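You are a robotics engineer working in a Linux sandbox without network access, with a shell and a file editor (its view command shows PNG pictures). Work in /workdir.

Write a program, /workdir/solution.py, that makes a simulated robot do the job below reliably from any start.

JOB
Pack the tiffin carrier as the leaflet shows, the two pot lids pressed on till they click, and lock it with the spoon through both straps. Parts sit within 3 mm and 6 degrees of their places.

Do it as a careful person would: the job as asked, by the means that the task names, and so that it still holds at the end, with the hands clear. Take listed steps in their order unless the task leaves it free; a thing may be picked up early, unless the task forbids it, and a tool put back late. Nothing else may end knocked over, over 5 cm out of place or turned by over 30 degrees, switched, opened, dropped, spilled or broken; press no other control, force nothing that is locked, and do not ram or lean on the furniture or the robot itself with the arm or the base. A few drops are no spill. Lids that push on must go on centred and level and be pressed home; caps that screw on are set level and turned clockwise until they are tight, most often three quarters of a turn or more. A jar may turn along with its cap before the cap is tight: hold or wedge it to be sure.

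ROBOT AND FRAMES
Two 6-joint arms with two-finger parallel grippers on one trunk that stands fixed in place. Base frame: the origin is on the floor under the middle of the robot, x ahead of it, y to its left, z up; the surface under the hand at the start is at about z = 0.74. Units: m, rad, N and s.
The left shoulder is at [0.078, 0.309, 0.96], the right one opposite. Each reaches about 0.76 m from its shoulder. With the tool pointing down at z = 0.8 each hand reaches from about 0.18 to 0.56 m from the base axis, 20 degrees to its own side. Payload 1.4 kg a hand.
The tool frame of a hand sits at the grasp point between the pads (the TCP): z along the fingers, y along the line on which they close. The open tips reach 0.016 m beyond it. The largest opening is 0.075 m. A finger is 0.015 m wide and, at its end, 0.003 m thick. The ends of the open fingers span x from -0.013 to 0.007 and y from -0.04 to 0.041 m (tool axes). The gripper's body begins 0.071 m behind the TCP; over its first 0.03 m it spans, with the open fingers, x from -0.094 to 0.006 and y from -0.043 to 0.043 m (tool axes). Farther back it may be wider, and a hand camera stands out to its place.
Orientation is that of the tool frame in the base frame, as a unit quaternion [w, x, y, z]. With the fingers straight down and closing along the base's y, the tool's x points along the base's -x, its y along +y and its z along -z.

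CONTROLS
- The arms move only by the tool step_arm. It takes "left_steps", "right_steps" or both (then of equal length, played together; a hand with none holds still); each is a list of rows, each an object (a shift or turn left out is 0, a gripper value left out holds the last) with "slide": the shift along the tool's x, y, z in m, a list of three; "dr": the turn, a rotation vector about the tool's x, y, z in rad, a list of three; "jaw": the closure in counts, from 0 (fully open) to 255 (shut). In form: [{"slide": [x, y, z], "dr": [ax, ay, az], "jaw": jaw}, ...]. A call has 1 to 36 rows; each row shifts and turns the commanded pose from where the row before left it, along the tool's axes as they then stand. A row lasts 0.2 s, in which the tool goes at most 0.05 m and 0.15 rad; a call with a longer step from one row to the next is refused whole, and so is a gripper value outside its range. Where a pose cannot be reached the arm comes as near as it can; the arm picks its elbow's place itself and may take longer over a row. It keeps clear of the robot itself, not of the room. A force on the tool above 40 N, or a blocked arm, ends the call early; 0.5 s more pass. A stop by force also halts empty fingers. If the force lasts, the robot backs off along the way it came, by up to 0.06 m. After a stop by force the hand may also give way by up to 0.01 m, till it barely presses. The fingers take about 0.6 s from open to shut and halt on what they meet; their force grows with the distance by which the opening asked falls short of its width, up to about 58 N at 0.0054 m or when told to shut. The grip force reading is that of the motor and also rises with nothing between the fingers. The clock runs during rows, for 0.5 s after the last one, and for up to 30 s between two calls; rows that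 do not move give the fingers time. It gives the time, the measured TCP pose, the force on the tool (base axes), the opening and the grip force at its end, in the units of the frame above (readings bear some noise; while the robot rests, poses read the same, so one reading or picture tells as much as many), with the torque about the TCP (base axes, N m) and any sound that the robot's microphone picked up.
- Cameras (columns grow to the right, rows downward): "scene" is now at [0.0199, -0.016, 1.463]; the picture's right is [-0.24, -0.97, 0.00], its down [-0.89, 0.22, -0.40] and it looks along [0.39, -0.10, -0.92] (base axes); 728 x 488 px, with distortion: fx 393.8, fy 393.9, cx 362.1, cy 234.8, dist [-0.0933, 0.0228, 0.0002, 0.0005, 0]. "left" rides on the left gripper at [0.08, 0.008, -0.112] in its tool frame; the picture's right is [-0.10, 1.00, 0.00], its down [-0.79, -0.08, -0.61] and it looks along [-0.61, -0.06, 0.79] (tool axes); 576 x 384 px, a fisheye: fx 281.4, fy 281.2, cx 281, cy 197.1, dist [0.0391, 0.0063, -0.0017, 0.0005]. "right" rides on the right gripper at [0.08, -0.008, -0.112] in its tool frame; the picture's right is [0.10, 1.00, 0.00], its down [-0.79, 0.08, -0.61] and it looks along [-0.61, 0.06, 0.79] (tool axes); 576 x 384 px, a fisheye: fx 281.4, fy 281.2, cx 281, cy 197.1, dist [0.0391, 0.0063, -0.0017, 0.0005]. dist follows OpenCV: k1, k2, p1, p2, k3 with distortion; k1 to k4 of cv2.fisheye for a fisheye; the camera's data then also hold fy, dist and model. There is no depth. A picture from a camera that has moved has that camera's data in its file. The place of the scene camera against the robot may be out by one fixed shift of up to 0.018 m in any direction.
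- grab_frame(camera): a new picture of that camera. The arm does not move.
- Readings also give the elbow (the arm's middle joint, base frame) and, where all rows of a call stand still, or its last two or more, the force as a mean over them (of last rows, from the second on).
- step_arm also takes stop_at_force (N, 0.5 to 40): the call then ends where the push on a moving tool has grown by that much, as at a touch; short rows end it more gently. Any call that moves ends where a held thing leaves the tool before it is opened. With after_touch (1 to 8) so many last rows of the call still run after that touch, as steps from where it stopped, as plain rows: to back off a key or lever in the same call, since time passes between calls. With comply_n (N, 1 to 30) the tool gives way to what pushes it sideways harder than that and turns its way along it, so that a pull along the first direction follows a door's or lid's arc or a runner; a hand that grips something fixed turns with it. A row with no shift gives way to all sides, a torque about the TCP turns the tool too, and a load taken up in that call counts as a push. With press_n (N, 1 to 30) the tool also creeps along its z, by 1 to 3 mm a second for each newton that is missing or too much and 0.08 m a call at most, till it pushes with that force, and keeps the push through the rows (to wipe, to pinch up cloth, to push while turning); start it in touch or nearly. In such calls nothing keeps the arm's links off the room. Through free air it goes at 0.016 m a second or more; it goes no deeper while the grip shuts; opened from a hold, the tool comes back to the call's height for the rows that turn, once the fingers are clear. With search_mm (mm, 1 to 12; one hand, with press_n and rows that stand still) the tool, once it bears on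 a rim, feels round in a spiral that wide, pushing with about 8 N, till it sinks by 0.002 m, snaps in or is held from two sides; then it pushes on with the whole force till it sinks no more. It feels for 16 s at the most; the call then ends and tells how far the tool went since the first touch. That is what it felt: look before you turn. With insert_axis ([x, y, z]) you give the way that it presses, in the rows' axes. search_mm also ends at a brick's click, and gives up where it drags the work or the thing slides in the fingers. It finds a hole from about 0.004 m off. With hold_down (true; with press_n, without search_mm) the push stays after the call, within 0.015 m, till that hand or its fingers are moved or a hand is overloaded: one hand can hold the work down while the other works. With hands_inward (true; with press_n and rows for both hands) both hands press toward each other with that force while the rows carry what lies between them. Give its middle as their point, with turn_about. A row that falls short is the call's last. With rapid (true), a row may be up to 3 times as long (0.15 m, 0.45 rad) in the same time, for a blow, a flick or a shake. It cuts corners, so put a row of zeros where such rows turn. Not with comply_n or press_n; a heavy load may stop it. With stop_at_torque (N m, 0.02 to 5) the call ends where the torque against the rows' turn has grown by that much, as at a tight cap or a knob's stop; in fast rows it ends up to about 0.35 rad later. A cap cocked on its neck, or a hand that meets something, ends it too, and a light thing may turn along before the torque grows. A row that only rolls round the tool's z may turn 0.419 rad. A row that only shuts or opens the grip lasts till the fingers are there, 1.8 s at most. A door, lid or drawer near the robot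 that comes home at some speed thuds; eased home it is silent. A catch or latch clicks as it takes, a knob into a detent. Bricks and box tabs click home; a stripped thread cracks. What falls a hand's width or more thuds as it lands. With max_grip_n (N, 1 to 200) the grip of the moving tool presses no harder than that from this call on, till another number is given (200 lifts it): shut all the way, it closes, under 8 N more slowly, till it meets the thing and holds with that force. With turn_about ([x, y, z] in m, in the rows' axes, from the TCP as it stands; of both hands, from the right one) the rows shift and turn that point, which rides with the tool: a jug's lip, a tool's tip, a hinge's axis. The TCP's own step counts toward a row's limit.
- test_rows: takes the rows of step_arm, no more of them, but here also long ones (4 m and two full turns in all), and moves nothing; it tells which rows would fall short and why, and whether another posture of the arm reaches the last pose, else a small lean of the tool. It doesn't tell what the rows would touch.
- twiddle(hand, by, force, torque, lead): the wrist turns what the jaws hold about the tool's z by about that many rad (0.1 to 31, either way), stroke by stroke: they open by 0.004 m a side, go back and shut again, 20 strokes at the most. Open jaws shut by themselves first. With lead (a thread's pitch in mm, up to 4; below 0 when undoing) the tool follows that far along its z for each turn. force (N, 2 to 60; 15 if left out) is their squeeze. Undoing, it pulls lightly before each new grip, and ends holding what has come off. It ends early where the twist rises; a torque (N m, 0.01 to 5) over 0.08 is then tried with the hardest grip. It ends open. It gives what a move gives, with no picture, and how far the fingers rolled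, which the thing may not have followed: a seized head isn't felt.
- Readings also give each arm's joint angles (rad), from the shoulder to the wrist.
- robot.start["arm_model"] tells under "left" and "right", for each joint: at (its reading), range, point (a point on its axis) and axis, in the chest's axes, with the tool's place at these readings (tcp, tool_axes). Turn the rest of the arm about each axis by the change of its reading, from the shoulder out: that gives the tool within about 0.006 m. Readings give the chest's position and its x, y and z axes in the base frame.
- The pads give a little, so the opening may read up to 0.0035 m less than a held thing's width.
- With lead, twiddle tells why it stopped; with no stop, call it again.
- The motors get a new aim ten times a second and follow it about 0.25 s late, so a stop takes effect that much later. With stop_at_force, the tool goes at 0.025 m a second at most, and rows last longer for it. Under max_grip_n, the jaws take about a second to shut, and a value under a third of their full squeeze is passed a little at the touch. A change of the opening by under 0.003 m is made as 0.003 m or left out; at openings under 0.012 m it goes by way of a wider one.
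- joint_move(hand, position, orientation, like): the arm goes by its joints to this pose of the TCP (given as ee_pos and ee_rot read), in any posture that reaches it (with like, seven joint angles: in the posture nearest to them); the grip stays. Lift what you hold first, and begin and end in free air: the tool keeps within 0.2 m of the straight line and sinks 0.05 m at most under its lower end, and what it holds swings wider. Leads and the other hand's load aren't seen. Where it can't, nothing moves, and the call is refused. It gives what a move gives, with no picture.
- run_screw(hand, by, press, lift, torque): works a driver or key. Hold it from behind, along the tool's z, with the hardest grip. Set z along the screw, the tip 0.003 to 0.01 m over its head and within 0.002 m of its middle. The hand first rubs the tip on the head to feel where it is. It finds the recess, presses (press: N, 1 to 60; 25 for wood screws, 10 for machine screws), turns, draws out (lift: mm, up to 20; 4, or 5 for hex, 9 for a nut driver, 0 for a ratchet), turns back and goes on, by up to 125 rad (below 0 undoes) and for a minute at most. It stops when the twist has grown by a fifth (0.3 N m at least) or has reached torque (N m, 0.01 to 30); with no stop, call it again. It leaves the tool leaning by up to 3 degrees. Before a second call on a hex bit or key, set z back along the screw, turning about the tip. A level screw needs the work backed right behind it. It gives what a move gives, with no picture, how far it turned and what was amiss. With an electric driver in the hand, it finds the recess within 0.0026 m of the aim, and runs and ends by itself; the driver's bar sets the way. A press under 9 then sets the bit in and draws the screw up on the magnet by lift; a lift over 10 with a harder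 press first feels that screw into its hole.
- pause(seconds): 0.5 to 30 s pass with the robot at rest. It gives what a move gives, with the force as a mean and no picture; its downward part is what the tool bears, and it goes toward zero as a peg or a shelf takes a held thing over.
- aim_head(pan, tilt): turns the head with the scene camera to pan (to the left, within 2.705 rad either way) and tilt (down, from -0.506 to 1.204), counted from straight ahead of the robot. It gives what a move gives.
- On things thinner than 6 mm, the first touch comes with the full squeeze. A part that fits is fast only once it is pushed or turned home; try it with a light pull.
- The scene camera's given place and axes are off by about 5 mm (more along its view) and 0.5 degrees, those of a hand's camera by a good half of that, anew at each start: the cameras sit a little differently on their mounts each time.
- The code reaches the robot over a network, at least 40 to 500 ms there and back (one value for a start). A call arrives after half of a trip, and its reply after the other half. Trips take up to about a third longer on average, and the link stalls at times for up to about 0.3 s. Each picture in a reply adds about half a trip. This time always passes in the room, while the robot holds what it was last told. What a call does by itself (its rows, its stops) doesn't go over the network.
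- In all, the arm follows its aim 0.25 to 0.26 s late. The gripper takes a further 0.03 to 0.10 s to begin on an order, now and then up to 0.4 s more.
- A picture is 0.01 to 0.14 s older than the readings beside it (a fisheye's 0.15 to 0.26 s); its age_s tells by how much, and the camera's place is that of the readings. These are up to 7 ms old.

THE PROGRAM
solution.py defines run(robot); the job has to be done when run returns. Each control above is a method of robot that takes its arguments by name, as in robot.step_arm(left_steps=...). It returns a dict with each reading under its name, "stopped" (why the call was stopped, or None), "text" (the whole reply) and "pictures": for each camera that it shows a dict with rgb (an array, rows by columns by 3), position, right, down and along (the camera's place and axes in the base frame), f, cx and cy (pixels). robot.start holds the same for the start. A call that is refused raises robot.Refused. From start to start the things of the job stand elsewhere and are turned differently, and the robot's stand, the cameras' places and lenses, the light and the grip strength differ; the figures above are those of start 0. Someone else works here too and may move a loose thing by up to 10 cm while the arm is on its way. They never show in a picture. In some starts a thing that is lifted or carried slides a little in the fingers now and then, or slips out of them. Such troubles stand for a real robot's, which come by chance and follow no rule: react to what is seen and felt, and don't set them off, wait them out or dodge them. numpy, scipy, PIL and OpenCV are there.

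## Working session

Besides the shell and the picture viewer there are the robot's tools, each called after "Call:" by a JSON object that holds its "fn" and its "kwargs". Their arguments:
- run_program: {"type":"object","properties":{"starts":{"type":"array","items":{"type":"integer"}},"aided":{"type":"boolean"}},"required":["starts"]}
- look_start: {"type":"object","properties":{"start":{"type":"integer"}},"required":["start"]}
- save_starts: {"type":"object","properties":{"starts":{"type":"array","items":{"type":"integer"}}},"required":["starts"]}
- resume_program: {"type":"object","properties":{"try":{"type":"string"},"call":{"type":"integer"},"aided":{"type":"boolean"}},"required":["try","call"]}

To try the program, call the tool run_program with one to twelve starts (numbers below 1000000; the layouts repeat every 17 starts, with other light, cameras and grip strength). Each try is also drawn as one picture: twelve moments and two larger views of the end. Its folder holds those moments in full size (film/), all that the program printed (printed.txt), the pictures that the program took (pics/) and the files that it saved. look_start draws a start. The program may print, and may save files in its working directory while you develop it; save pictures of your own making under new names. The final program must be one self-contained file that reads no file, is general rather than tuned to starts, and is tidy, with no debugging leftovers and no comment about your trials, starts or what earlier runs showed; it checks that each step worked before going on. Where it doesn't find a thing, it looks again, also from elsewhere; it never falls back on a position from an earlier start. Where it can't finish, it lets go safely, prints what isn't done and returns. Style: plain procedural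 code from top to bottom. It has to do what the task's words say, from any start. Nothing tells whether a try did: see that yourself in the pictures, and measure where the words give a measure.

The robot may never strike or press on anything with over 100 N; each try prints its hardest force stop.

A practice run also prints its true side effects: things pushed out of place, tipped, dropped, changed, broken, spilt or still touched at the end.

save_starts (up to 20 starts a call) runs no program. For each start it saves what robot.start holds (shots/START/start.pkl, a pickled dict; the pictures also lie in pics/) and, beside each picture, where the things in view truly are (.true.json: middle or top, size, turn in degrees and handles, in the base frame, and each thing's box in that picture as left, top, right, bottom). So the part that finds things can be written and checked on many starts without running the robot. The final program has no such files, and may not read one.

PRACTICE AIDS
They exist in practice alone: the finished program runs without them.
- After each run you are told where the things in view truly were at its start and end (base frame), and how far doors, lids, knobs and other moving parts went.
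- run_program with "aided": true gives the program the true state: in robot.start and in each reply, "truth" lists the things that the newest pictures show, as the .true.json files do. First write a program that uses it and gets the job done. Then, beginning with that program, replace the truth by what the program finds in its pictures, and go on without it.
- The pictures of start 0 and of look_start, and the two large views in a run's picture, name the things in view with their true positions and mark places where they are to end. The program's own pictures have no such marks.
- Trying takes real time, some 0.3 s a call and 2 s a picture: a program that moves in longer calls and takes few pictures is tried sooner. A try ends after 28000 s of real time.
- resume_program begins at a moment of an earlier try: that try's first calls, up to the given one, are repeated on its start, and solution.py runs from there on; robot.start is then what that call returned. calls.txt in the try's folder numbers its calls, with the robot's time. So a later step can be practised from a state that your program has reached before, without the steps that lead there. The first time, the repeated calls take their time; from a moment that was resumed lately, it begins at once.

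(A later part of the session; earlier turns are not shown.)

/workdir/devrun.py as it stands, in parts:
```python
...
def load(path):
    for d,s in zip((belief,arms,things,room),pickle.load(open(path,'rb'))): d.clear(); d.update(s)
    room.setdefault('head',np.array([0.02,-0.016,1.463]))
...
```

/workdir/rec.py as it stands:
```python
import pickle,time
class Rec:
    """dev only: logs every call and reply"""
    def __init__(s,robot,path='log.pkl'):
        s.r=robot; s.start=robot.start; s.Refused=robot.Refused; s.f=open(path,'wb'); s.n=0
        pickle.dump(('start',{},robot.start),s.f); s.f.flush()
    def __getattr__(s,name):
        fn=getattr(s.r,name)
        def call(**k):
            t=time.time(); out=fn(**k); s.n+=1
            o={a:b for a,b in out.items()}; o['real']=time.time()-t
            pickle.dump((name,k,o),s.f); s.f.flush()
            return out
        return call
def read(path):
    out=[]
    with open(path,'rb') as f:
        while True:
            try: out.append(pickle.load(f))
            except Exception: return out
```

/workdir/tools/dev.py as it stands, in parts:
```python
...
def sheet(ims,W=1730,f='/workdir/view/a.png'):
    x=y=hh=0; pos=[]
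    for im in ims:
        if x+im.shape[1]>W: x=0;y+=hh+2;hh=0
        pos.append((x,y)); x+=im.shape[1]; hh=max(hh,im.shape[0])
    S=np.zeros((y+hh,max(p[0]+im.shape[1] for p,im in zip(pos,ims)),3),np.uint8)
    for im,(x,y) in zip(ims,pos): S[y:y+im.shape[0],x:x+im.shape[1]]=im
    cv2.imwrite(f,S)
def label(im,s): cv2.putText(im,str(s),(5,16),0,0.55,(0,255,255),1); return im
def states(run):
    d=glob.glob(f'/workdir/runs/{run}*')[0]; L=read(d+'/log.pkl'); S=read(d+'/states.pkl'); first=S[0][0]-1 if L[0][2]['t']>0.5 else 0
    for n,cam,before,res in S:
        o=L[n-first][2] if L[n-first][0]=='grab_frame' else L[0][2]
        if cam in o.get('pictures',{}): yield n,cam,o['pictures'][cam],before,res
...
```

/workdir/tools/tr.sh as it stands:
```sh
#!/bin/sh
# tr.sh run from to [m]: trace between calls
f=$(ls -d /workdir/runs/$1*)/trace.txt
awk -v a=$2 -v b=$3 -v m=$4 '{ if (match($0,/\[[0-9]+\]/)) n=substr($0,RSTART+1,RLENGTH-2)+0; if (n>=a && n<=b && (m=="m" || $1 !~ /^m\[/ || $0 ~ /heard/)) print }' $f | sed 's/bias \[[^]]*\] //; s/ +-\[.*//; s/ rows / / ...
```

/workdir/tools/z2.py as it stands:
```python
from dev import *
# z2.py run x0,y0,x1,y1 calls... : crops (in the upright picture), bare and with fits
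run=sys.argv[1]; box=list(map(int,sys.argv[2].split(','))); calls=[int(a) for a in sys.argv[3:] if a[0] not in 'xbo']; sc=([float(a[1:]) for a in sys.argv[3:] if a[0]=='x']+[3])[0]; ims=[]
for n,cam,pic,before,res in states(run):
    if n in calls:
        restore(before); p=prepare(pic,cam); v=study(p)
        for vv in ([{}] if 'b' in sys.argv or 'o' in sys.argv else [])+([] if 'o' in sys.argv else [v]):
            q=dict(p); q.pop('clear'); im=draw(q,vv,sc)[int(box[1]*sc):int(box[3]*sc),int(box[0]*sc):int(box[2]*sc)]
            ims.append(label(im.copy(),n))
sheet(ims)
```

View /workdir/view/a.png

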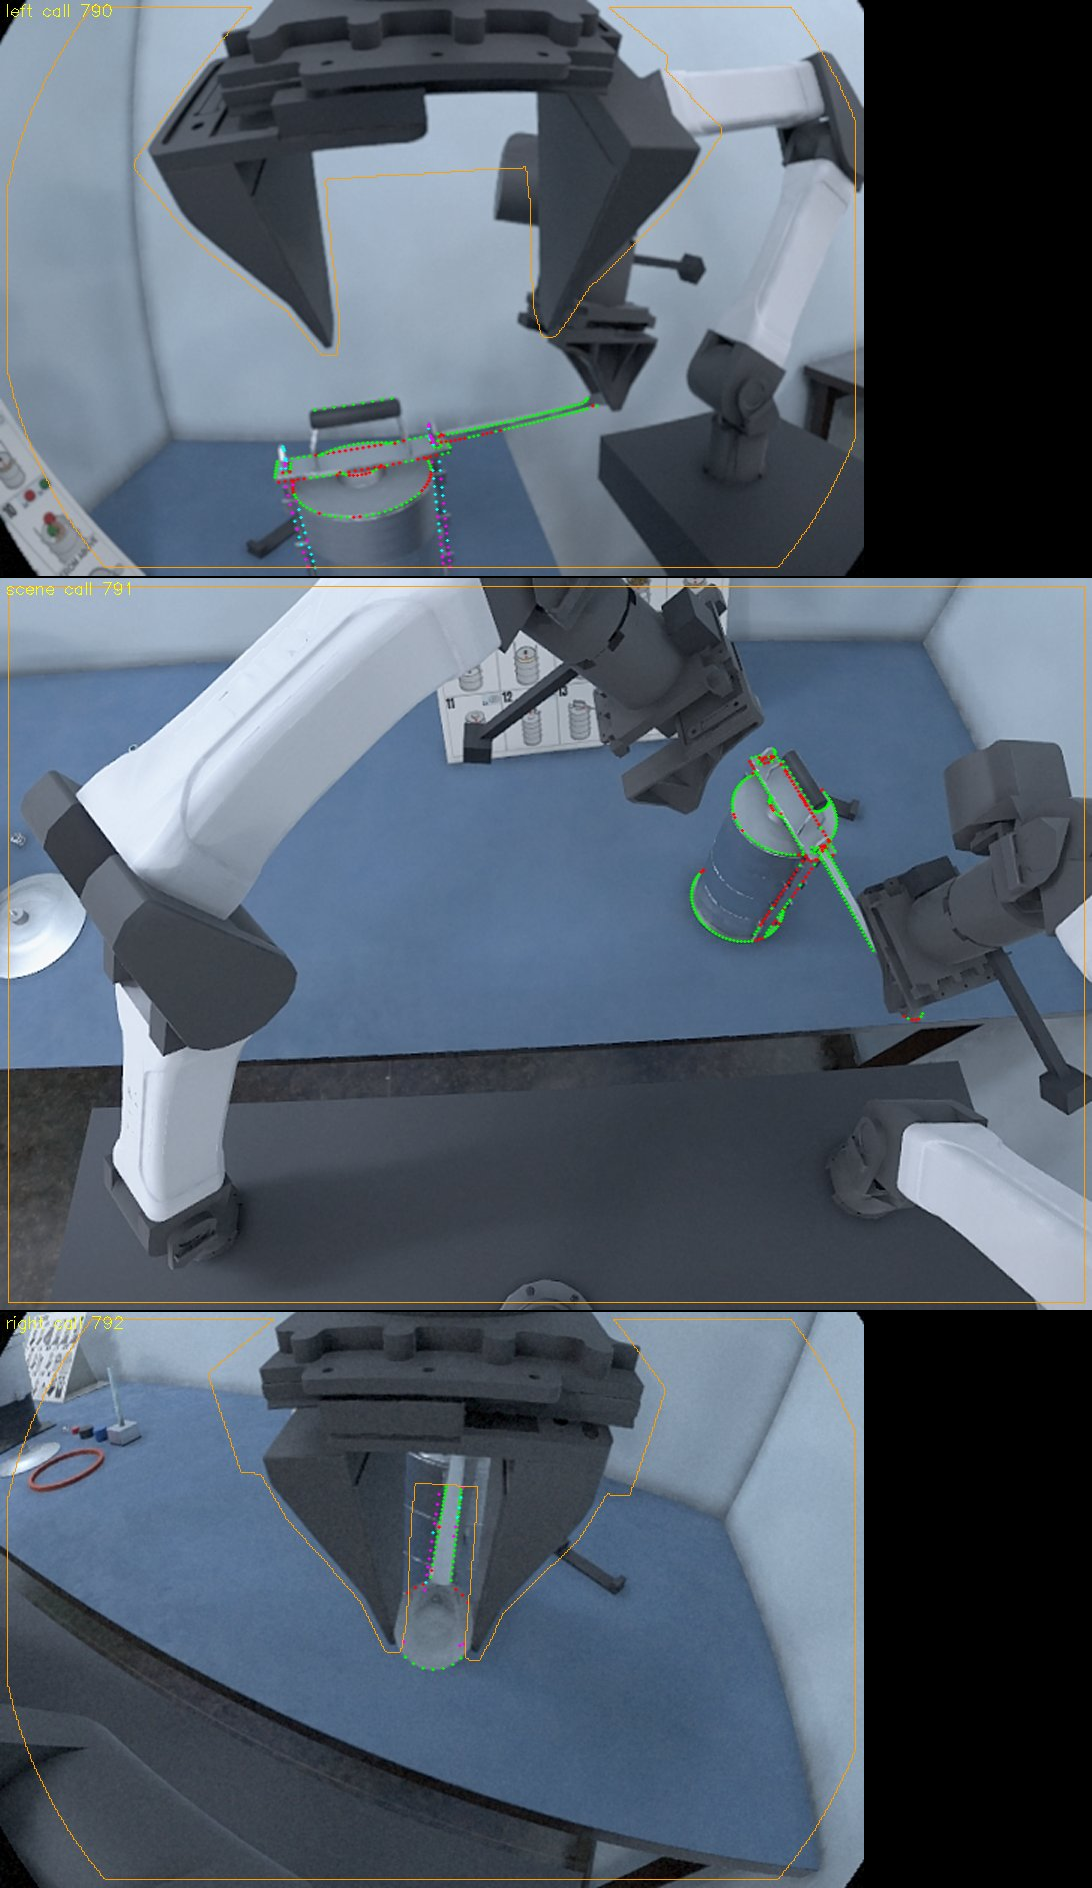

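```bash
cd /workdir/tools; python z2.py 023_start56 300,255,410,320 790 817 832 836 b x7
```

```text
(no output)
```

View /workdir/view/a.png

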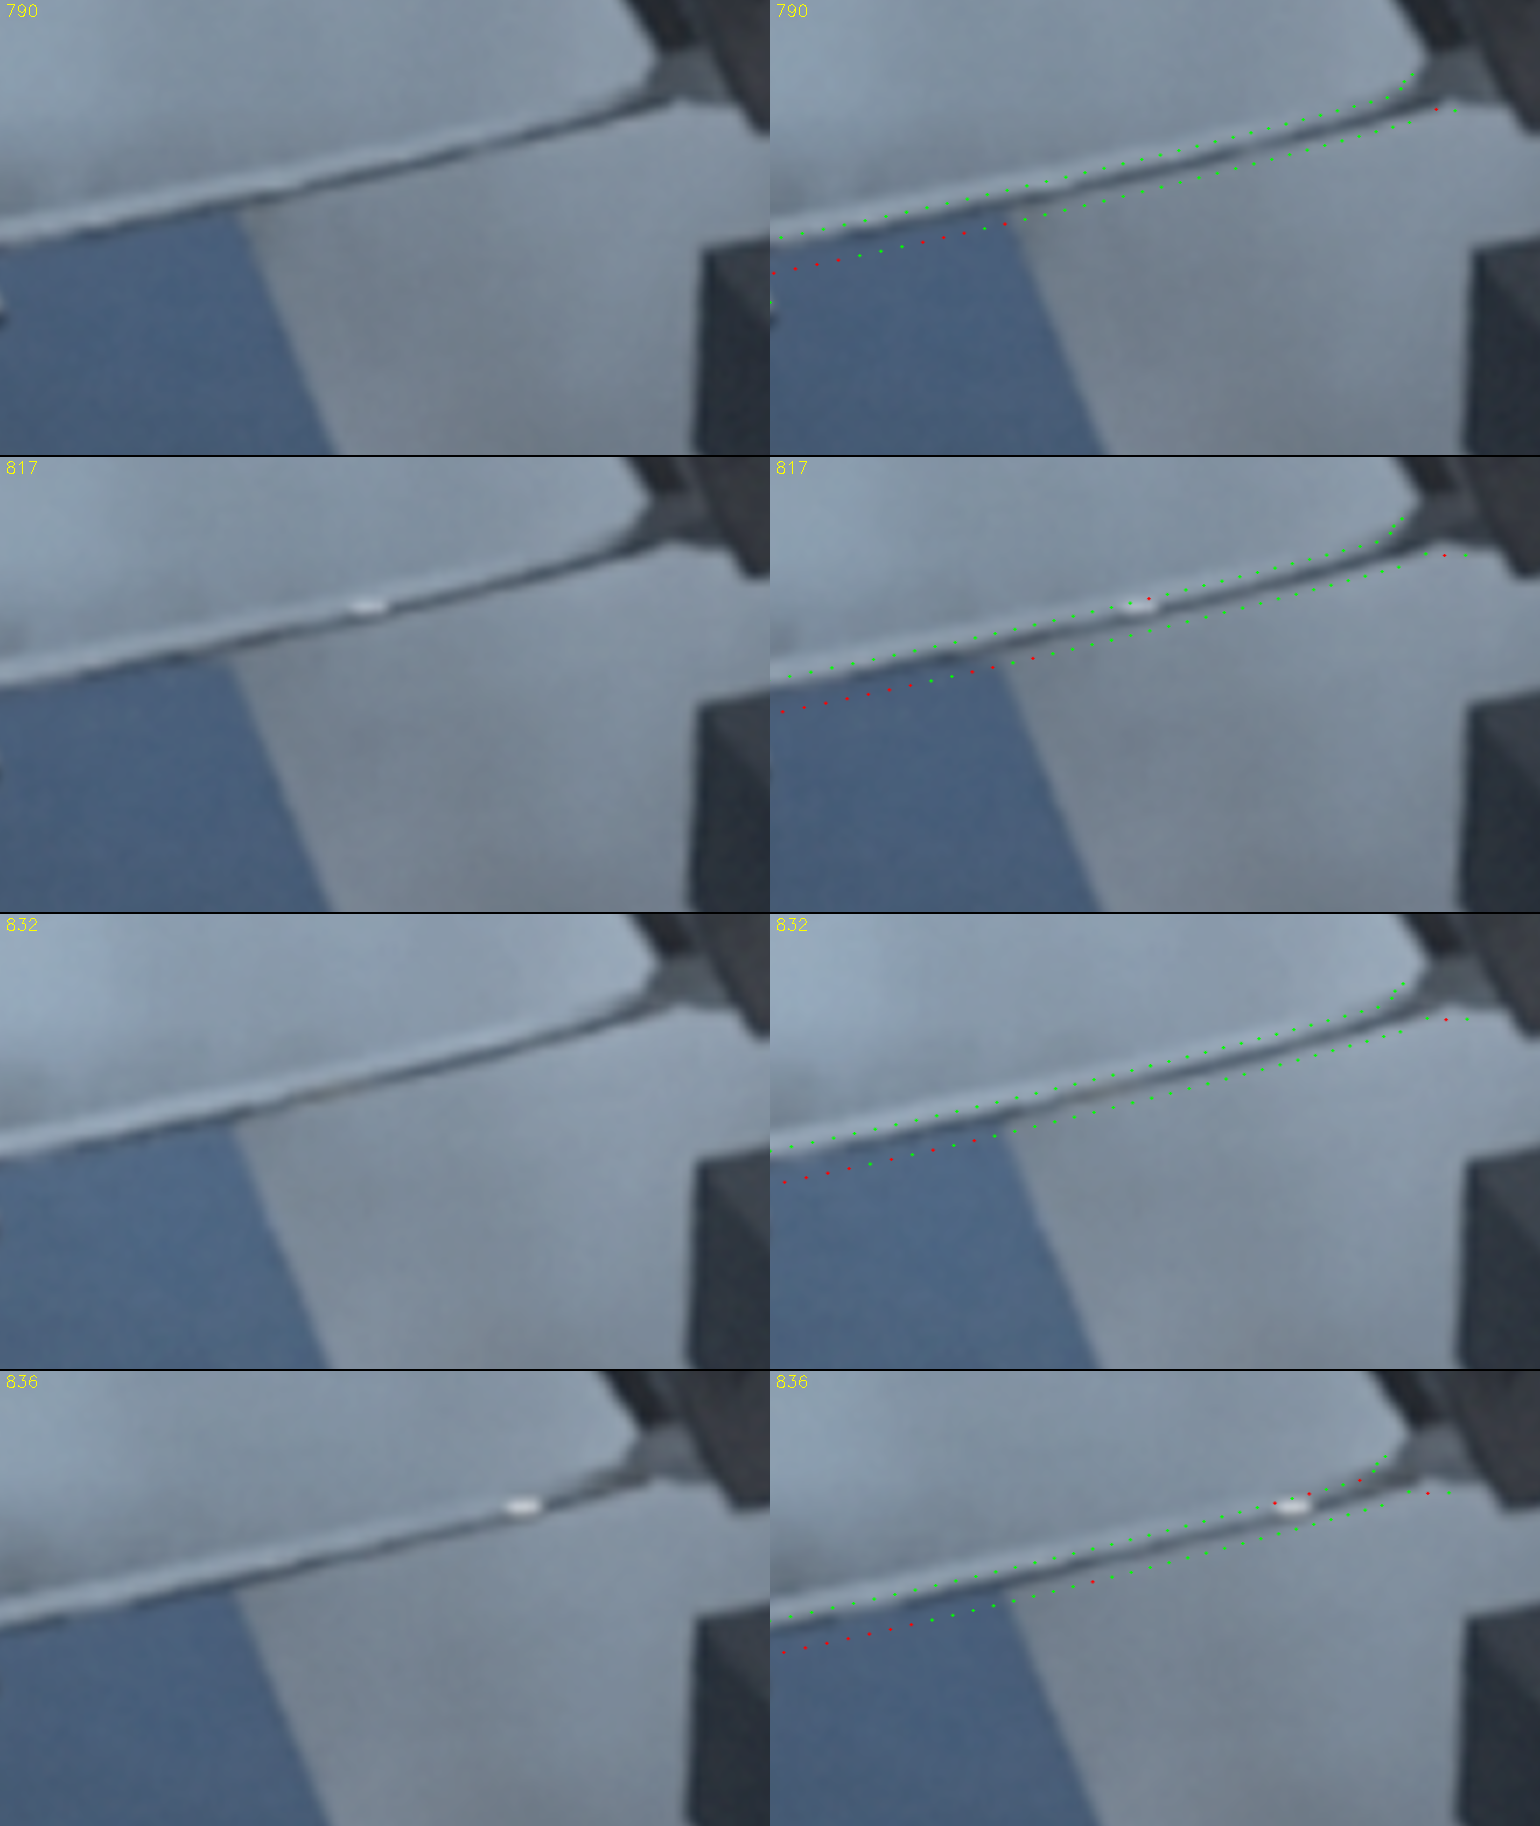

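```bash
cd /workdir/tools; python z2.py 023_start56 255,268,325,312 790 817 836 b x9
```

```text
(no output)
```

View /workdir/view/a.png

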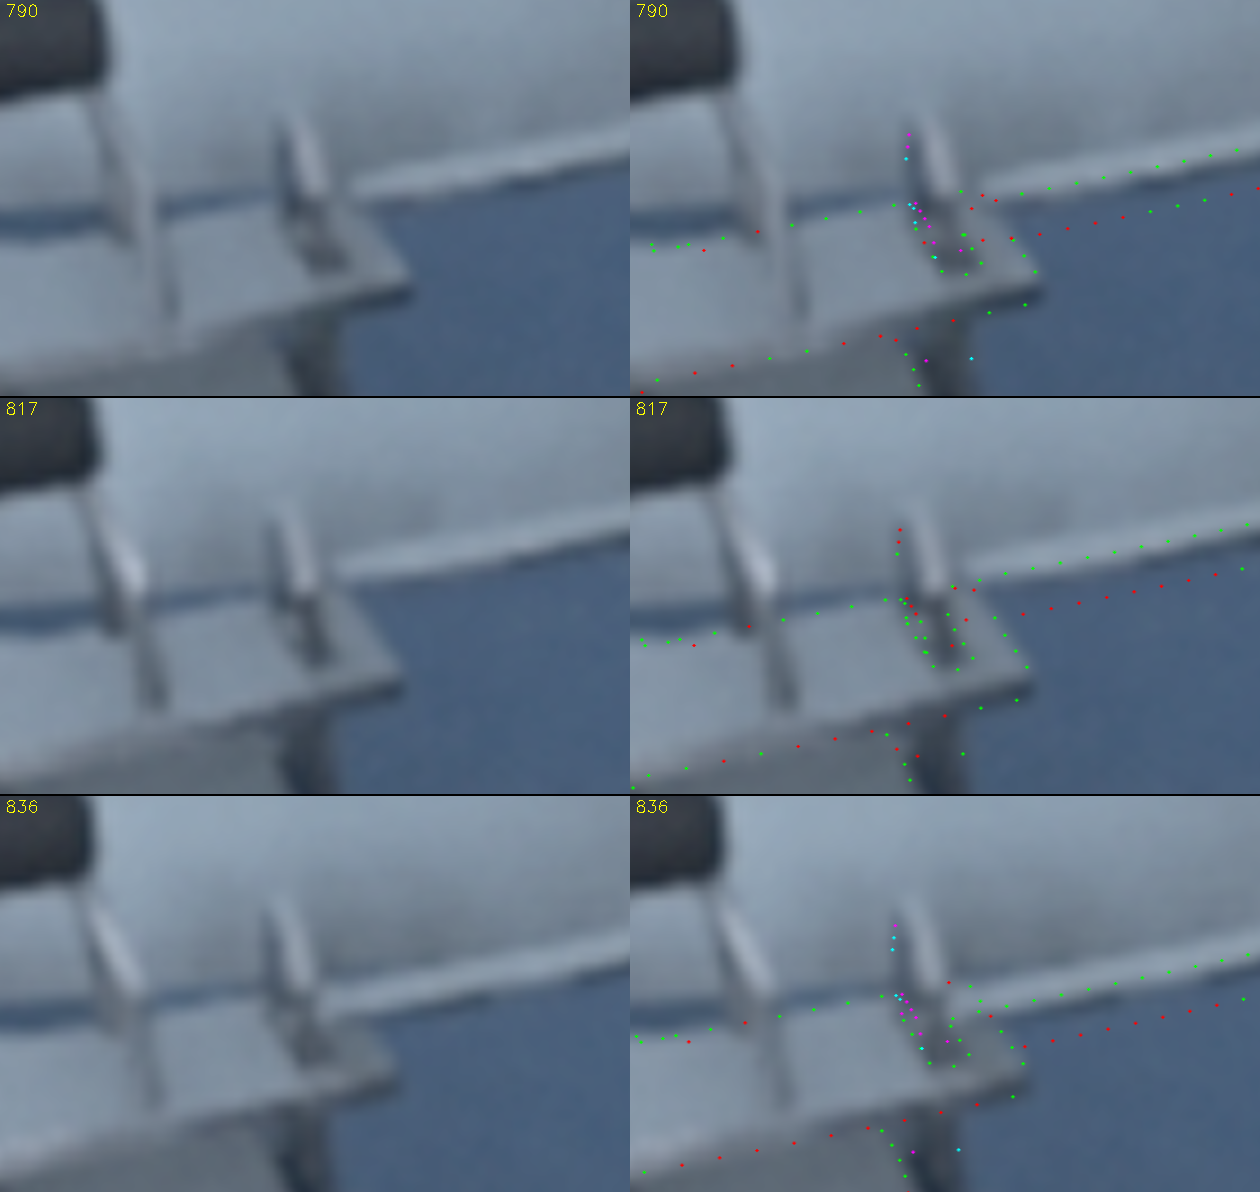

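```bash
cd /workdir/tools; grep -n "checkpoint errand" ../runs/023_start61/trace.txt | tail -10 | head -3; grep -n -A400 "^===== spoon" ../runs/023_start61/trace.txt | grep -v "p\[" | cut -d- -f2- | sed 's/bias \[[^]]*\] //; s/ +-\[.*//; s/ rows / /' | cut -c1-120 | awk '/Mishap/{c++} c<2' | tail -48
```

```text
798: == checkpoint errand at call 596
845: == checkpoint errand at call 631
1057: == checkpoint errand at call 795
   m[865] t=1564 r 3 miss [-6 5 0 26 12 3] w 25.9 F [-0.3 -2.2 0.9]
  BLOCKED[868] spoon @frame 157,208: [5.6 0.8 -2.8 0.1 0.0 -0.5]
   m[869] t=1568 r 8 miss [6 3 -2 -3 2 -1] w 25.9 F [0.0 1.4 0.2]
  aligned[872] spoon @frame 176,211: [-1.3 0.0 -0.8 -0.0 -0.1 -0.0]
   m[873] t=1570 r 5 miss [-8 9 -0 16 5 -0] w 25.9 F [0.1 -2.2 -0.6]
   m[877] t=1574 r 5 miss [-3 3 3 25 13 3] w 25.9 F [-0.7 -3.1 -1.4]
  BLOCKED[880] spoon @frame 157,208: [5.4 3.3 -5.9 0.4 -2.3 -1.1]
   m[881] t=1577 r 8 miss [-3 5 -3 -1 -7 -6] w 25.9 F [0.2 0.9 -2.5]
   m[885] t=1580 r 3 miss [-1 3 0 -1 2 -2] w 25.9 F [-0.3 0.3 -0.2]
  aligned[888] spoon @frame 176,211: [0.1 -0.3 3.3 -0.2 -0.5 0.0]
   m[889] t=1582 r 5 miss [-3 3 -0 3 -1 0] w 25.9 F [-0.1 -1.3 -0.6]
   m[893] t=1585 r 3 miss [-4 -1 -0 1 -2 -1] w 25.9 F [0.3 -0.9 -0.7]
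   m[894] t=1586 r 3 miss [0 0 -0 1 -0 1] w 25.9 F [-0.1 -1.0 -1.0]
   m[898] t=1589 r 3 miss [-0 4 -1 0 -1 2] w 25.9 F [-0.2 0.4 -0.7]
   m[899] t=1590 r 3 miss [-1 0 1 -2 -4 2] w 25.9 F [0.3 0.1 -0.3]
   m[900] t=1592 r 3 miss [-1 1 -1 1 1 -4] w 25.9 F [0.1 -0.1 0.0]
   m[901] t=1593 r 3 miss [1 5 -0 -3 0 1] w 25.9 F [0.5 0.0 -0.6]
   m[905] t=1595 r 3 miss [-0 3 0 -5 0 -0] w 25.9 F [0.2 0.6 -0.9]
   m[906] t=1597 r 3 miss [2 2 -1 0 -0 4] w 25.9 F [-0.7 0.0 -1.8]
  aligned[909] spoon @frame 157,208: [-1.1 0.4 1.3 -0.3 0.8 0.2]
 == checkpoint spoon_hover at call 909
   m[910] t=1600 r 5 miss [-0 4 -2 0 -1 4] w 25.9 F [-0.8 -2.5 -1.2]
  aligned[913] spoon @frame 147,208: [-0.6 0.2 2.9 -0.4 0.1 -0.3]
   m[914] t=1602 r 4 miss [3 4 -1 -0 0 4] w 25.5 F [0.3 -1.3 -0.7]
  aligned[917] spoon @frame 135,208: [0.8 -0.2 0.8 -0.3 1.4 -0.1]
   m[918] t=1605 r 6 miss [-3 -2 -1 1 -3 -1] w 25.5 F [-0.8 -1.6 -1.1]
  aligned[921] spoon @frame 122,208: [-0.3 -0.4 2.6 -0.4 0.3 0.1]
   m[922] t=1608 r 6 miss [3 2 -3 -0 -0 1] w 25.5 F [-0.3 -1.9 -1.6]
  aligned[925] spoon @frame 104,208: [-0.3 -0.4 2.2 -0.3 0.5 0.2]
   m[926] t=1611 r 6 miss [0 2 -2 2 -1 -2] w 25.5 F [-0.8 -2.2 -0.9]
  aligned[929] spoon @frame 86,208: [0.2 0.3 2.5 -0.7 -0.3 0.1]
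   m[930] t=1614 r 6 miss [-5 7 -9 6 -3 -6] w 25.5 F [-0.1 -2.0 -1.4]
  aligned[933] spoon @frame 66,208: [-0.8 0.5 2.2 -0.5 0.3 0.3]
   m[934] t=1618 r 5 miss [-5 7 -9 1 -5 -3] w 25.5 F [-1.1 -1.5 -1.4]
  aligned[937] spoon @frame 52,208: [-2.0 0.7 2.6 -0.7 -0.1 -0.2]
   m[938] t=1620 r 5 miss [0 6 -6 2 1 4] w 25.5 F [-1.1 -2.6 -0.2]
  aligned[941] spoon @frame 37,208: [-0.9 -0.2 3.2 -0.1 -0.3 -0.3]
 == checkpoint spoon_hover at call 941
   m[942] t=1623 r 3 miss [2 1 -15 53 40 -2] w 8.1 F [-2.4 0.1 6.3]
  BLOCKED[942] spoon @frame 27,211: [11.5 5.2 0.7 1.9 -1.8 0.4]
   m[946] t=1635 r 43 miss [-3 -2 3 -6 3 -4] w 0.0 F [-0.7 2.5 0.8]
Mishap with the spoon: the right hand was stopped: stopped in row 3 (right hand): the held thing left the tool; the comm
   m[947] t=1639 l 16 miss [-1 0 5 11 -5 -3] w 74.7 F [-1.9 0.7 -2.3]
   m[948] t=1641 r 3 miss [-4 -5 4 -3 4 -5] w 40.0 F [-0.3 0.6 1.1]
   m[949] t=1644 r 13 miss [-4 0 2 -2 0 -7] w 40.0 F [-0.3 -1.0 -2.4]
   m[950] t=1652 l 34 miss [-5 -4 -2 7 -2 -2] w 74.7 F [0.5 -0.8 -0.7]
   m[951] t=1658 r 29 miss [1 -2 3 2 -1 3] w 75.1 F [0.6 0.6 -0.9]
 == checkpoint errand at call 952
```

```bash
cd /workdir/tools; grep -A400 "^===== spoon" ../runs/023_start64/trace.txt | sed 's/bias \[[^]]*\] //; s/ +-\[.*//; s/ rows / /' | cut -c1-140 | head -24; tail -5 ../runs/023_start64/calls.txt | cut -c1-200
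```

```text
===== spoon right 2.4 lean 8 [71.5 -1.3 10.9] frame [ 410.2 -150.7]
   m[658] t=1188 r 32 miss [-0 14 -24 15 -6 9] w 41.0 F [-6.9 3.4 -0.2]
   p[659] right spon:1.00/27
   m[660] t=1190 r 9 miss [0 23 -25 11 -2 9] w 41.0 F [1.0 -0.7 0.3]
   p[661] right spon:1.00/13 frae!:0.42/3
   m[662] t=1192 r 3 miss [-1 -0 -36 29 -1 2] w 41.0 F [1.7 -0.3 -0.6]
   m[663] t=1193 r 4 miss [0 5 -31 10 -4 2] w 41.0 F [0.8 -1.6 0.2]
   m[664] t=1195 r 3 miss [-1 -1 -23 9 -3 2] w 41.0 F [-5.5 2.2 0.1]
   p[665] right spon:1.00/10
   m[666] t=1196 r 3 miss [0 5 -19 6 -2 3] w 41.0 F [1.1 0.6 -0.2]
   m[667] t=1197 r 3 miss [0 2 -20 17 -2 2] w 41.0 F [-2.4 0.9 0.9]
   m[668] t=1198 r 3 miss [-0 2 -27 10 -2 2] w 41.0 F [-5.4 2.2 0.3]
   p[669] right spon:1.00/8 frae!:0.05/0
   m[670] t=1200 r 3 miss [1 9 -35 15 1 2] w 41.0 F [-5.3 2.3 0.5]
   m[671] t=1201 r 3 miss [-0 13 -41 26 -2 2] w 41.0 F [-0.3 0.3 1.6]
   m[672] t=1202 r 3 miss [-2 0 -20 5 -3 -0] w 41.0 F [-1.6 0.3 0.5]
   p[673] right spon:1.00/16
   m[674] t=1205 r 11 miss [-3 25 -24 12 -6 0] w 41.0 F [0.5 -0.1 -0.3]
   p[675] right spon:1.00/15
   m[676] t=1207 r 3 miss [1 -3 -36 21 3 4] w 41.0 F [-4.7 2.2 -0.2]
   m[677] t=1208 r 4 miss [1 18 -18 9 -2 -0] w 41.0 F [3.3 -1.9 -0.1]
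   m[678] t=1210 r 3 miss [1 -9 -18 10 3 0] w 41.0 F [-5.0 2.0 1.0]
   p[679] right spon:1.00/13
   m[680] t=1211 r 4 miss [0 17 -10 -1 -6 0] w 41.0 F [2.6 -1.5 -0.2]
690 1221.5 s step_arm
691 1224.4 s step_arm
692 1225.2 s joint_move
693 1227.3 s step_arm
694 1228.2 s joint_move
```

```bash
cd /workdir/tools; ./tr.sh 023_start64 680 700 m; python - <<'E'
from dev import *
L=read(glob.glob('/workdir/runs/023_start64')[0]+'/log.pkl')
for i in range(674,len(L)):
    k,a,o=L[i][:3]
    if k!='grab_frame': print(i,k,np.round(o['right_ee_pos'],4),np.delete(o['right_joint angles'],2),o['right_force'],o['right_gripper_width'],o['stopped'])
E
```

```text
   m[680] t=1211 r 4 miss [0 17 -10 -1 -6 0] w 41.0 F [2.6 -1.5 -0.2]
   m[681] t=1212 r 3 miss [-1 4 -0 11 1 -0] w 41.0 F [-4.7 2.2 -0.9]
   m[682] t=1214 r 3 miss [1 -6 -22 -0 -0 0] w 41.0 F [-5.6 2.7 -0.5]
   p[683] right spon:1.00/10
   m[684] t=1215 r 4 miss [-1 11 -27 3 -1 3] w 41.0 F [3.7 -1.0 1.2]
   m[685] t=1216 r 3 miss [0 -1 -4 12 -0 1] w 41.0 F [-5.8 1.9 0.5]
   m[686] t=1218 r 3 miss [-0 1 -9 -1 -0 -0] w 41.0 F [0.5 0.1 0.3]
   p[687] right spon:1.00/9
   m[688] t=1220 r 3 miss [1 4 -13 -6 -0 0] w 25.9 F [3.0 -1.1 1.2]
   p[689] right spon:1.00/1
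   m[690] t=1222 r 6 miss [-1 -4 -49 28 -1 1] w 25.9 F [-5.4 1.8 -0.5]
Mishap with the spoon: the right hand was stopped: stopped in row 12 (right hand): the force on the tool passed its limit at 40 N (the readings are fr
Traceback (most recent call last):
  File "/workdir/core.py", line 2001, in pack
    carry(robot, name, way)
    ~~~~~^^^^^^^^^^^^^^^^^^
  File "/workdir/core.py", line 1913, in carry
    pick(robot, hand, name, leg['grasp'])
    ~~~~^^^^^^^^^^^^^^^^^^^^^^^^^^^^^^^^^
  File "/workdir/core.py", line 1739, in pick
    slide(robot, hand, [shift(z=0.055) @ pose_of(hand)])
    ~~~~~^^^^^^^^^^^^^^^^^^^^^^^^^^^^^^^^^^^^^^^^^^^^^^^
  File "/workdir/core.py", line 1346, in slide
    drive(robot, hand, straight(hand, [pose_of(hand), *poses])[1:], speed, load)
    ~~~~~^^^^^^^^^^^^^^^^^^^^^^^^^^^^^^^^^^^^^^^^^^^^^^^^^^^^^^^^^^^^^^^^^^^^^^^
  File "/workdir/core.py", line 1295, in drive
    send(robot, hand, rows)
    ~~~~^^^^^^^^^^^^^^^^^^^
  File "/workdir/devrun.py", line 26, in send
    r=sd(robot,hand,rows,**k); a=arms[hand]
  File "/workdir/core.py", line 1261, in send
    raise Trouble(f'the {hand} hand was stopped: {reply["stopped"] or "out of reach"}')
core.Trouble: the right hand was stopped: stopped in row 12 (right hand): the force on the tool passed its limit at 40 N (the readings are from after 

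During handling of the above exception, another exception occurred:

Traceback (most recent call last):
  File "solution.py", line 12, in run
    pack(robot)
    ~~~~^^^^^^^
  File "/workdir/core.py", line 2007, in pack
    recover(robot, name)
    ~~~~~~~^^^^^^^^^^^^^
  File "/workdir/core.py", line 1943, in recover
    slide(robot, hand, [shift(z=0.05) @ pose_of(hand)])
    ~~~~~^^^^^^^^^^^^^^^^^^^^^^^^^^^^^^^^^^^^^^^^^^^^^^
  File "/workdir/core.py", line 1346, in slide
    drive(robot, hand, straight(hand, [pose_of(hand), *poses])[1:], speed, load)
    ~~~~~^^^^^^^^^^^^^^^^^^^^^^^^^^^^^^^^^^^^^^^^^^^^^^^^^^^^^^^^^^^^^^^^^^^^^^^
  File "/workdir/core.py", line 1295, in drive
    send(robot, hand, rows)
    ~~~~^^^^^^^^^^^^^^^^^^^
  File "/workdir/devrun.py", line 26, in send
    r=sd(robot,hand,rows,**k); a=arms[hand]
  File "/workdir/core.py", line 1261, in send
    raise Trouble(f'the {hand} hand was stopped: {reply["stopped"] or "out of reach"}')
core.Trouble: the right hand was stopped: stopped in row 8 (right hand): the force on the tool passed its limit at 40 N (the readings are from after t
674 step_arm [ 0.59 -0.55  0.77] [-0.38  1.2   0.81  0.88  1.52 -1.87] [0.5, -0.1, -0.3] 0.041 None
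676 step_arm [ 0.6  -0.55  0.79] [-0.38  1.2   0.75  0.94  1.53 -1.87] [-4.7, 2.2, -0.2] 0.041 None
677 step_arm [ 0.59 -0.55  0.77] [-0.38  1.22  0.77  0.93  1.52 -1.87] [3.3, -1.9, -0.1] 0.041 None
678 step_arm [ 0.59 -0.55  0.79] [-0.38  1.21  0.74  0.95  1.53 -1.87] [-5.0, 2.0, 1.0] 0.041 None
680 step_arm [ 0.59 -0.55  0.77] [-0.37  1.23  0.76  0.92  1.52 -1.87] [2.6, -1.5, -0.2] 0.041 None
681 step_arm [ 0.59 -0.55  0.78] [-0.38  1.22  0.76  0.95  1.53 -1.87] [-4.7, 2.2, -0.9] 0.041 None
682 step_arm [ 0.6  -0.55  0.79] [-0.38  1.21  0.73  0.95  1.52 -1.87] [-5.6, 2.7, -0.5] 0.041 None
684 step_arm [ 0.6  -0.55  0.78] [-0.38  1.23  0.73  0.94  1.52 -1.86] [3.7, -1.0, 1.2] 0.041 None
685 step_arm [ 0.59 -0.55  0.78] [-0.38  1.22  0.73  0.96  1.52 -1.87] [-5.8, 1.9, 0.5] 0.041 None
686 step_arm [ 0.59 -0.55  0.78] [-0.38  1.22  0.73  0.95  1.52 -1.87] [0.5, 0.1, 0.3] 0.041 None
688 step_arm [ 0.59 -0.55  0.78] [-0.38  1.23  0.72  0.95  1.52 -1.87] [3.0, -1.1, 1.2] 0.0259 None
690 step_arm [ 0.6  -0.55  0.81] [-0.38  1.21  0.66  1.    1.52 -1.86] [-5.4, 1.8, -0.5] 0.0259 None
691 step_arm [ 0.58 -0.54  0.79] [-0.37  1.3   0.52  1.19  1.52 -1.86] [3.7, -0.9, -1.9] 0.0259 stopped in row 12 (right hand): the force on the tool passed its limit at 40 N (the readings are from after the stop); the commanded pose is now the measured one
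692 joint_move [ 0.58 -0.54  0.78] [-0.37  1.31  0.53  1.19  1.53 -1.86] [-7.0, 2.5, -1.2] 0.0259 None
693 step_arm [ 0.57 -0.54  0.77] [-0.37  1.32  0.54  1.2   1.53 -1.86] [4.6, -3.0, -1.9] 0.0259 stopped in row 8 (right hand): the force on the tool passed its limit at 40 N (the readings are from after the stop); the commanded pose is now the measured one
694 joint_move [ 0.57 -0.54  0.77] [-0.38  1.33  0.55  1.19  1.53 -1.86] [8.5, -2.8, -0.5] 0.0259 None
```

View /workdir/runs/023_start64/film.png

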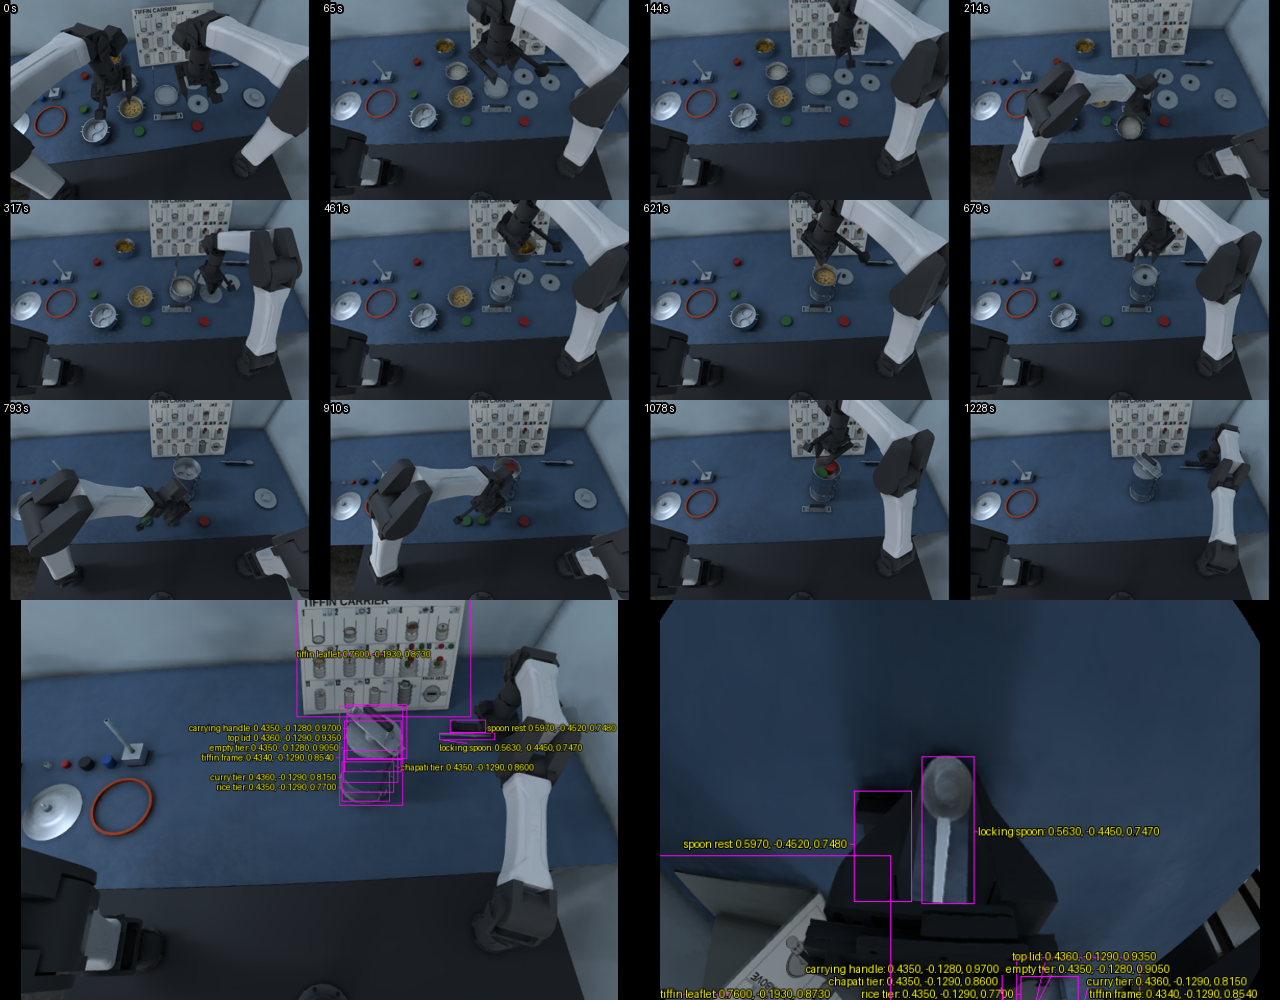

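```bash
cd /workdir/tools; python - <<'E'
from dev import *
ims=[]
for n,cam,pic,before,res in states('023_start61'):
    if n in (939,941,943,945,911,913,915,917):
        im=(255*(pic['rgb'][:,:,::-1]/255.)**0.7).astype(np.uint8)[::-1,::-1]
        im=im[200:340,150:450] if cam=='left' else im[90:270,230:370]
        s=2.1 if cam=='left' else 1.63
        ims.append(label(cv2.resize(im,None,fx=s,fy=s,interpolation=cv2.INTER_CUBIC),n))
sheet(ims)
for f in ['/workdir/shots/0/pics/000_scene.true.json']:
    for t in json.load(open(f))['things']:
        if t['name'] in ('locking spoon','spoon rest','carrying handle','top lid','tiffin frame','rice tier'): print({k:t[k] for k in t if k!='box'})
E
```

```text
{'name': 'tiffin frame', 'centre': [0.441, -0.11, 0.854], 'size': [0.124, 0.124, 0.228], 'yaw': -86.0, 'tilt': 0, 'foot_top_z': [0.74, 0.968]}
{'name': 'rice tier', 'centre': [0.498, 0.046, 0.765], 'size': [0.132, 0.113, 0.051], 'yaw': -90.0, 'tilt': 0, 'foot_top_z': [0.74, 0.791]}
{'name': 'top lid', 'centre': [0.269, -0.502, 0.75], 'size': [0.113, 0.113, 0.021], 'yaw': 85.0, 'tilt': 0, 'foot_top_z': [0.74, 0.761]}
{'name': 'carrying handle', 'centre': [0.314, -0.09, 0.764], 'size': [0.138, 0.03, 0.049], 'yaw': -87.0, 'tilt': 0, 'foot_top_z': [0.74, 0.789]}
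{'name': 'locking spoon', 'centre': [0.534, -0.476, 0.756], 'size': [0.185, 0.028, 0.006], 'yaw': -72.0, 'tilt': 0, 'foot_top_z': [0.753, 0.759]}
```

View /workdir/view/a.png

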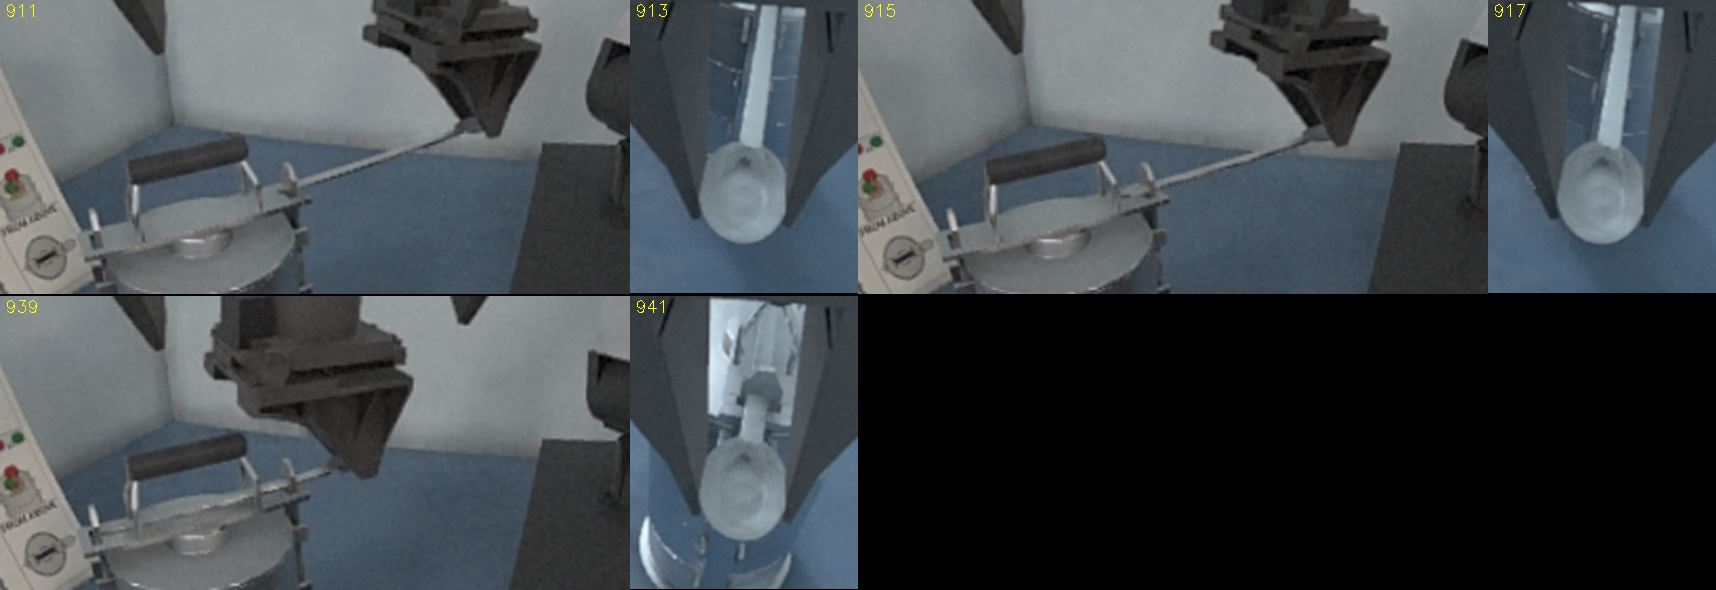

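```bash
cd /workdir/tools; grep -c SLIP ../runs/023_start*/trace.txt; grep -A300 "^===== handle" ../runs/023_start58/trace.txt | grep -v "m\[" | sed 's/ +-\[.*//' | cut -c1-110 | head -44
```

```text
../runs/023_start52/trace.txt:0
../runs/023_start54/trace.txt:2
../runs/023_start56/trace.txt:2
../runs/023_start58/trace.txt:0
../runs/023_start61/trace.txt:0
../runs/023_start64/trace.txt:0
===== handle right 0.5 lean 12 [ 0.   1.9 47.8] table [ 220. -310.]
   p[31] right char!:0.80/0
   p[33] right 
   p[35] right 
   p[37] right hane:0.92/1
   p[40] right hane:0.88/0
  in hand [ 0.5  0.6  3.1 -0.7 -0.1  0.4] 0.0151
   p[42] right hane:0.81/0 frae:0.88/1
  aligned[42] handle @table 220,60: [-0.6 -1.9 0.7 -0.8 0.1 0.3]
 == checkpoint handle_hover at call 42
   p[44] right hane:0.86/1
  step[44] handle @table 220,0: [-0.4 0.7 0.7 -0.2 0.2 0.2]
   p[47] right frae:1.00/0
  left[47] handle @table 220,0: [-1.8 -1.2 0.6 -0.7 0.3 -0.4]
   p[49] right frae:0.86/0
  left[49] handle @table 220,0: [-1.9 -1.1 0.7 -0.6 0.3 -0.3]
 == checkpoint errand at call 49
   p[50] scene frae:0.95/0
===== frame right 2.5 lean 32 [ 60.5   4.8 192.6] table [ 380. -150.]
   p[52] right frae:0.69/1
   p[54] right frae:0.75/2 hane!:0.54/1
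   p[56] right frae:0.82/5 hane!:0.43/2
   p[59] right frae:0.91/3 hane!:0.50/1
   p[61] right hane!:0.43/1 frae:0.94/0
   p[64] right frae:0.83/3
  in hand [ 1.9  1.5 -2.9  0.3 -1.6  0.2] 0.0027
Mishap with the frame: no free way for the right hand.
   p[66] scene frae:0.55/2
   p[68] right frae:0.77/0
   p[71] right frae:0.81/0
  aligned[71] frame @table 440,68: [-1.7 -1.7 -2.2 -0.4 0.4 0.0]
 == checkpoint frame_hover at call 71
   p[73] right frae:0.88/1
  step[73] frame @table 440,0: [-0.9 0.2 -0.3 0.0 -0.2 -0.2]
   p[77] right frae:0.80/1
  left[77] frame @table 440,0: [-0.9 0.3 0.2 0.3 0.3 -0.5]
   p[79] right frae:0.88/5
  left[79] frame @table 440,0: [-0.9 0.3 -0.2 0.3 0.3 -0.4]
   p[81] scene frae:0.93/1
 == checkpoint errand at call 81
   p[82] scene frae:0.93/0
===== frame right 1.1 lean 0 [ 60.5   0.  194. ] table [ 377.9 -131. ]
   p[84] right frae:0.86/1
   p[86] right frae:0.93/1
```

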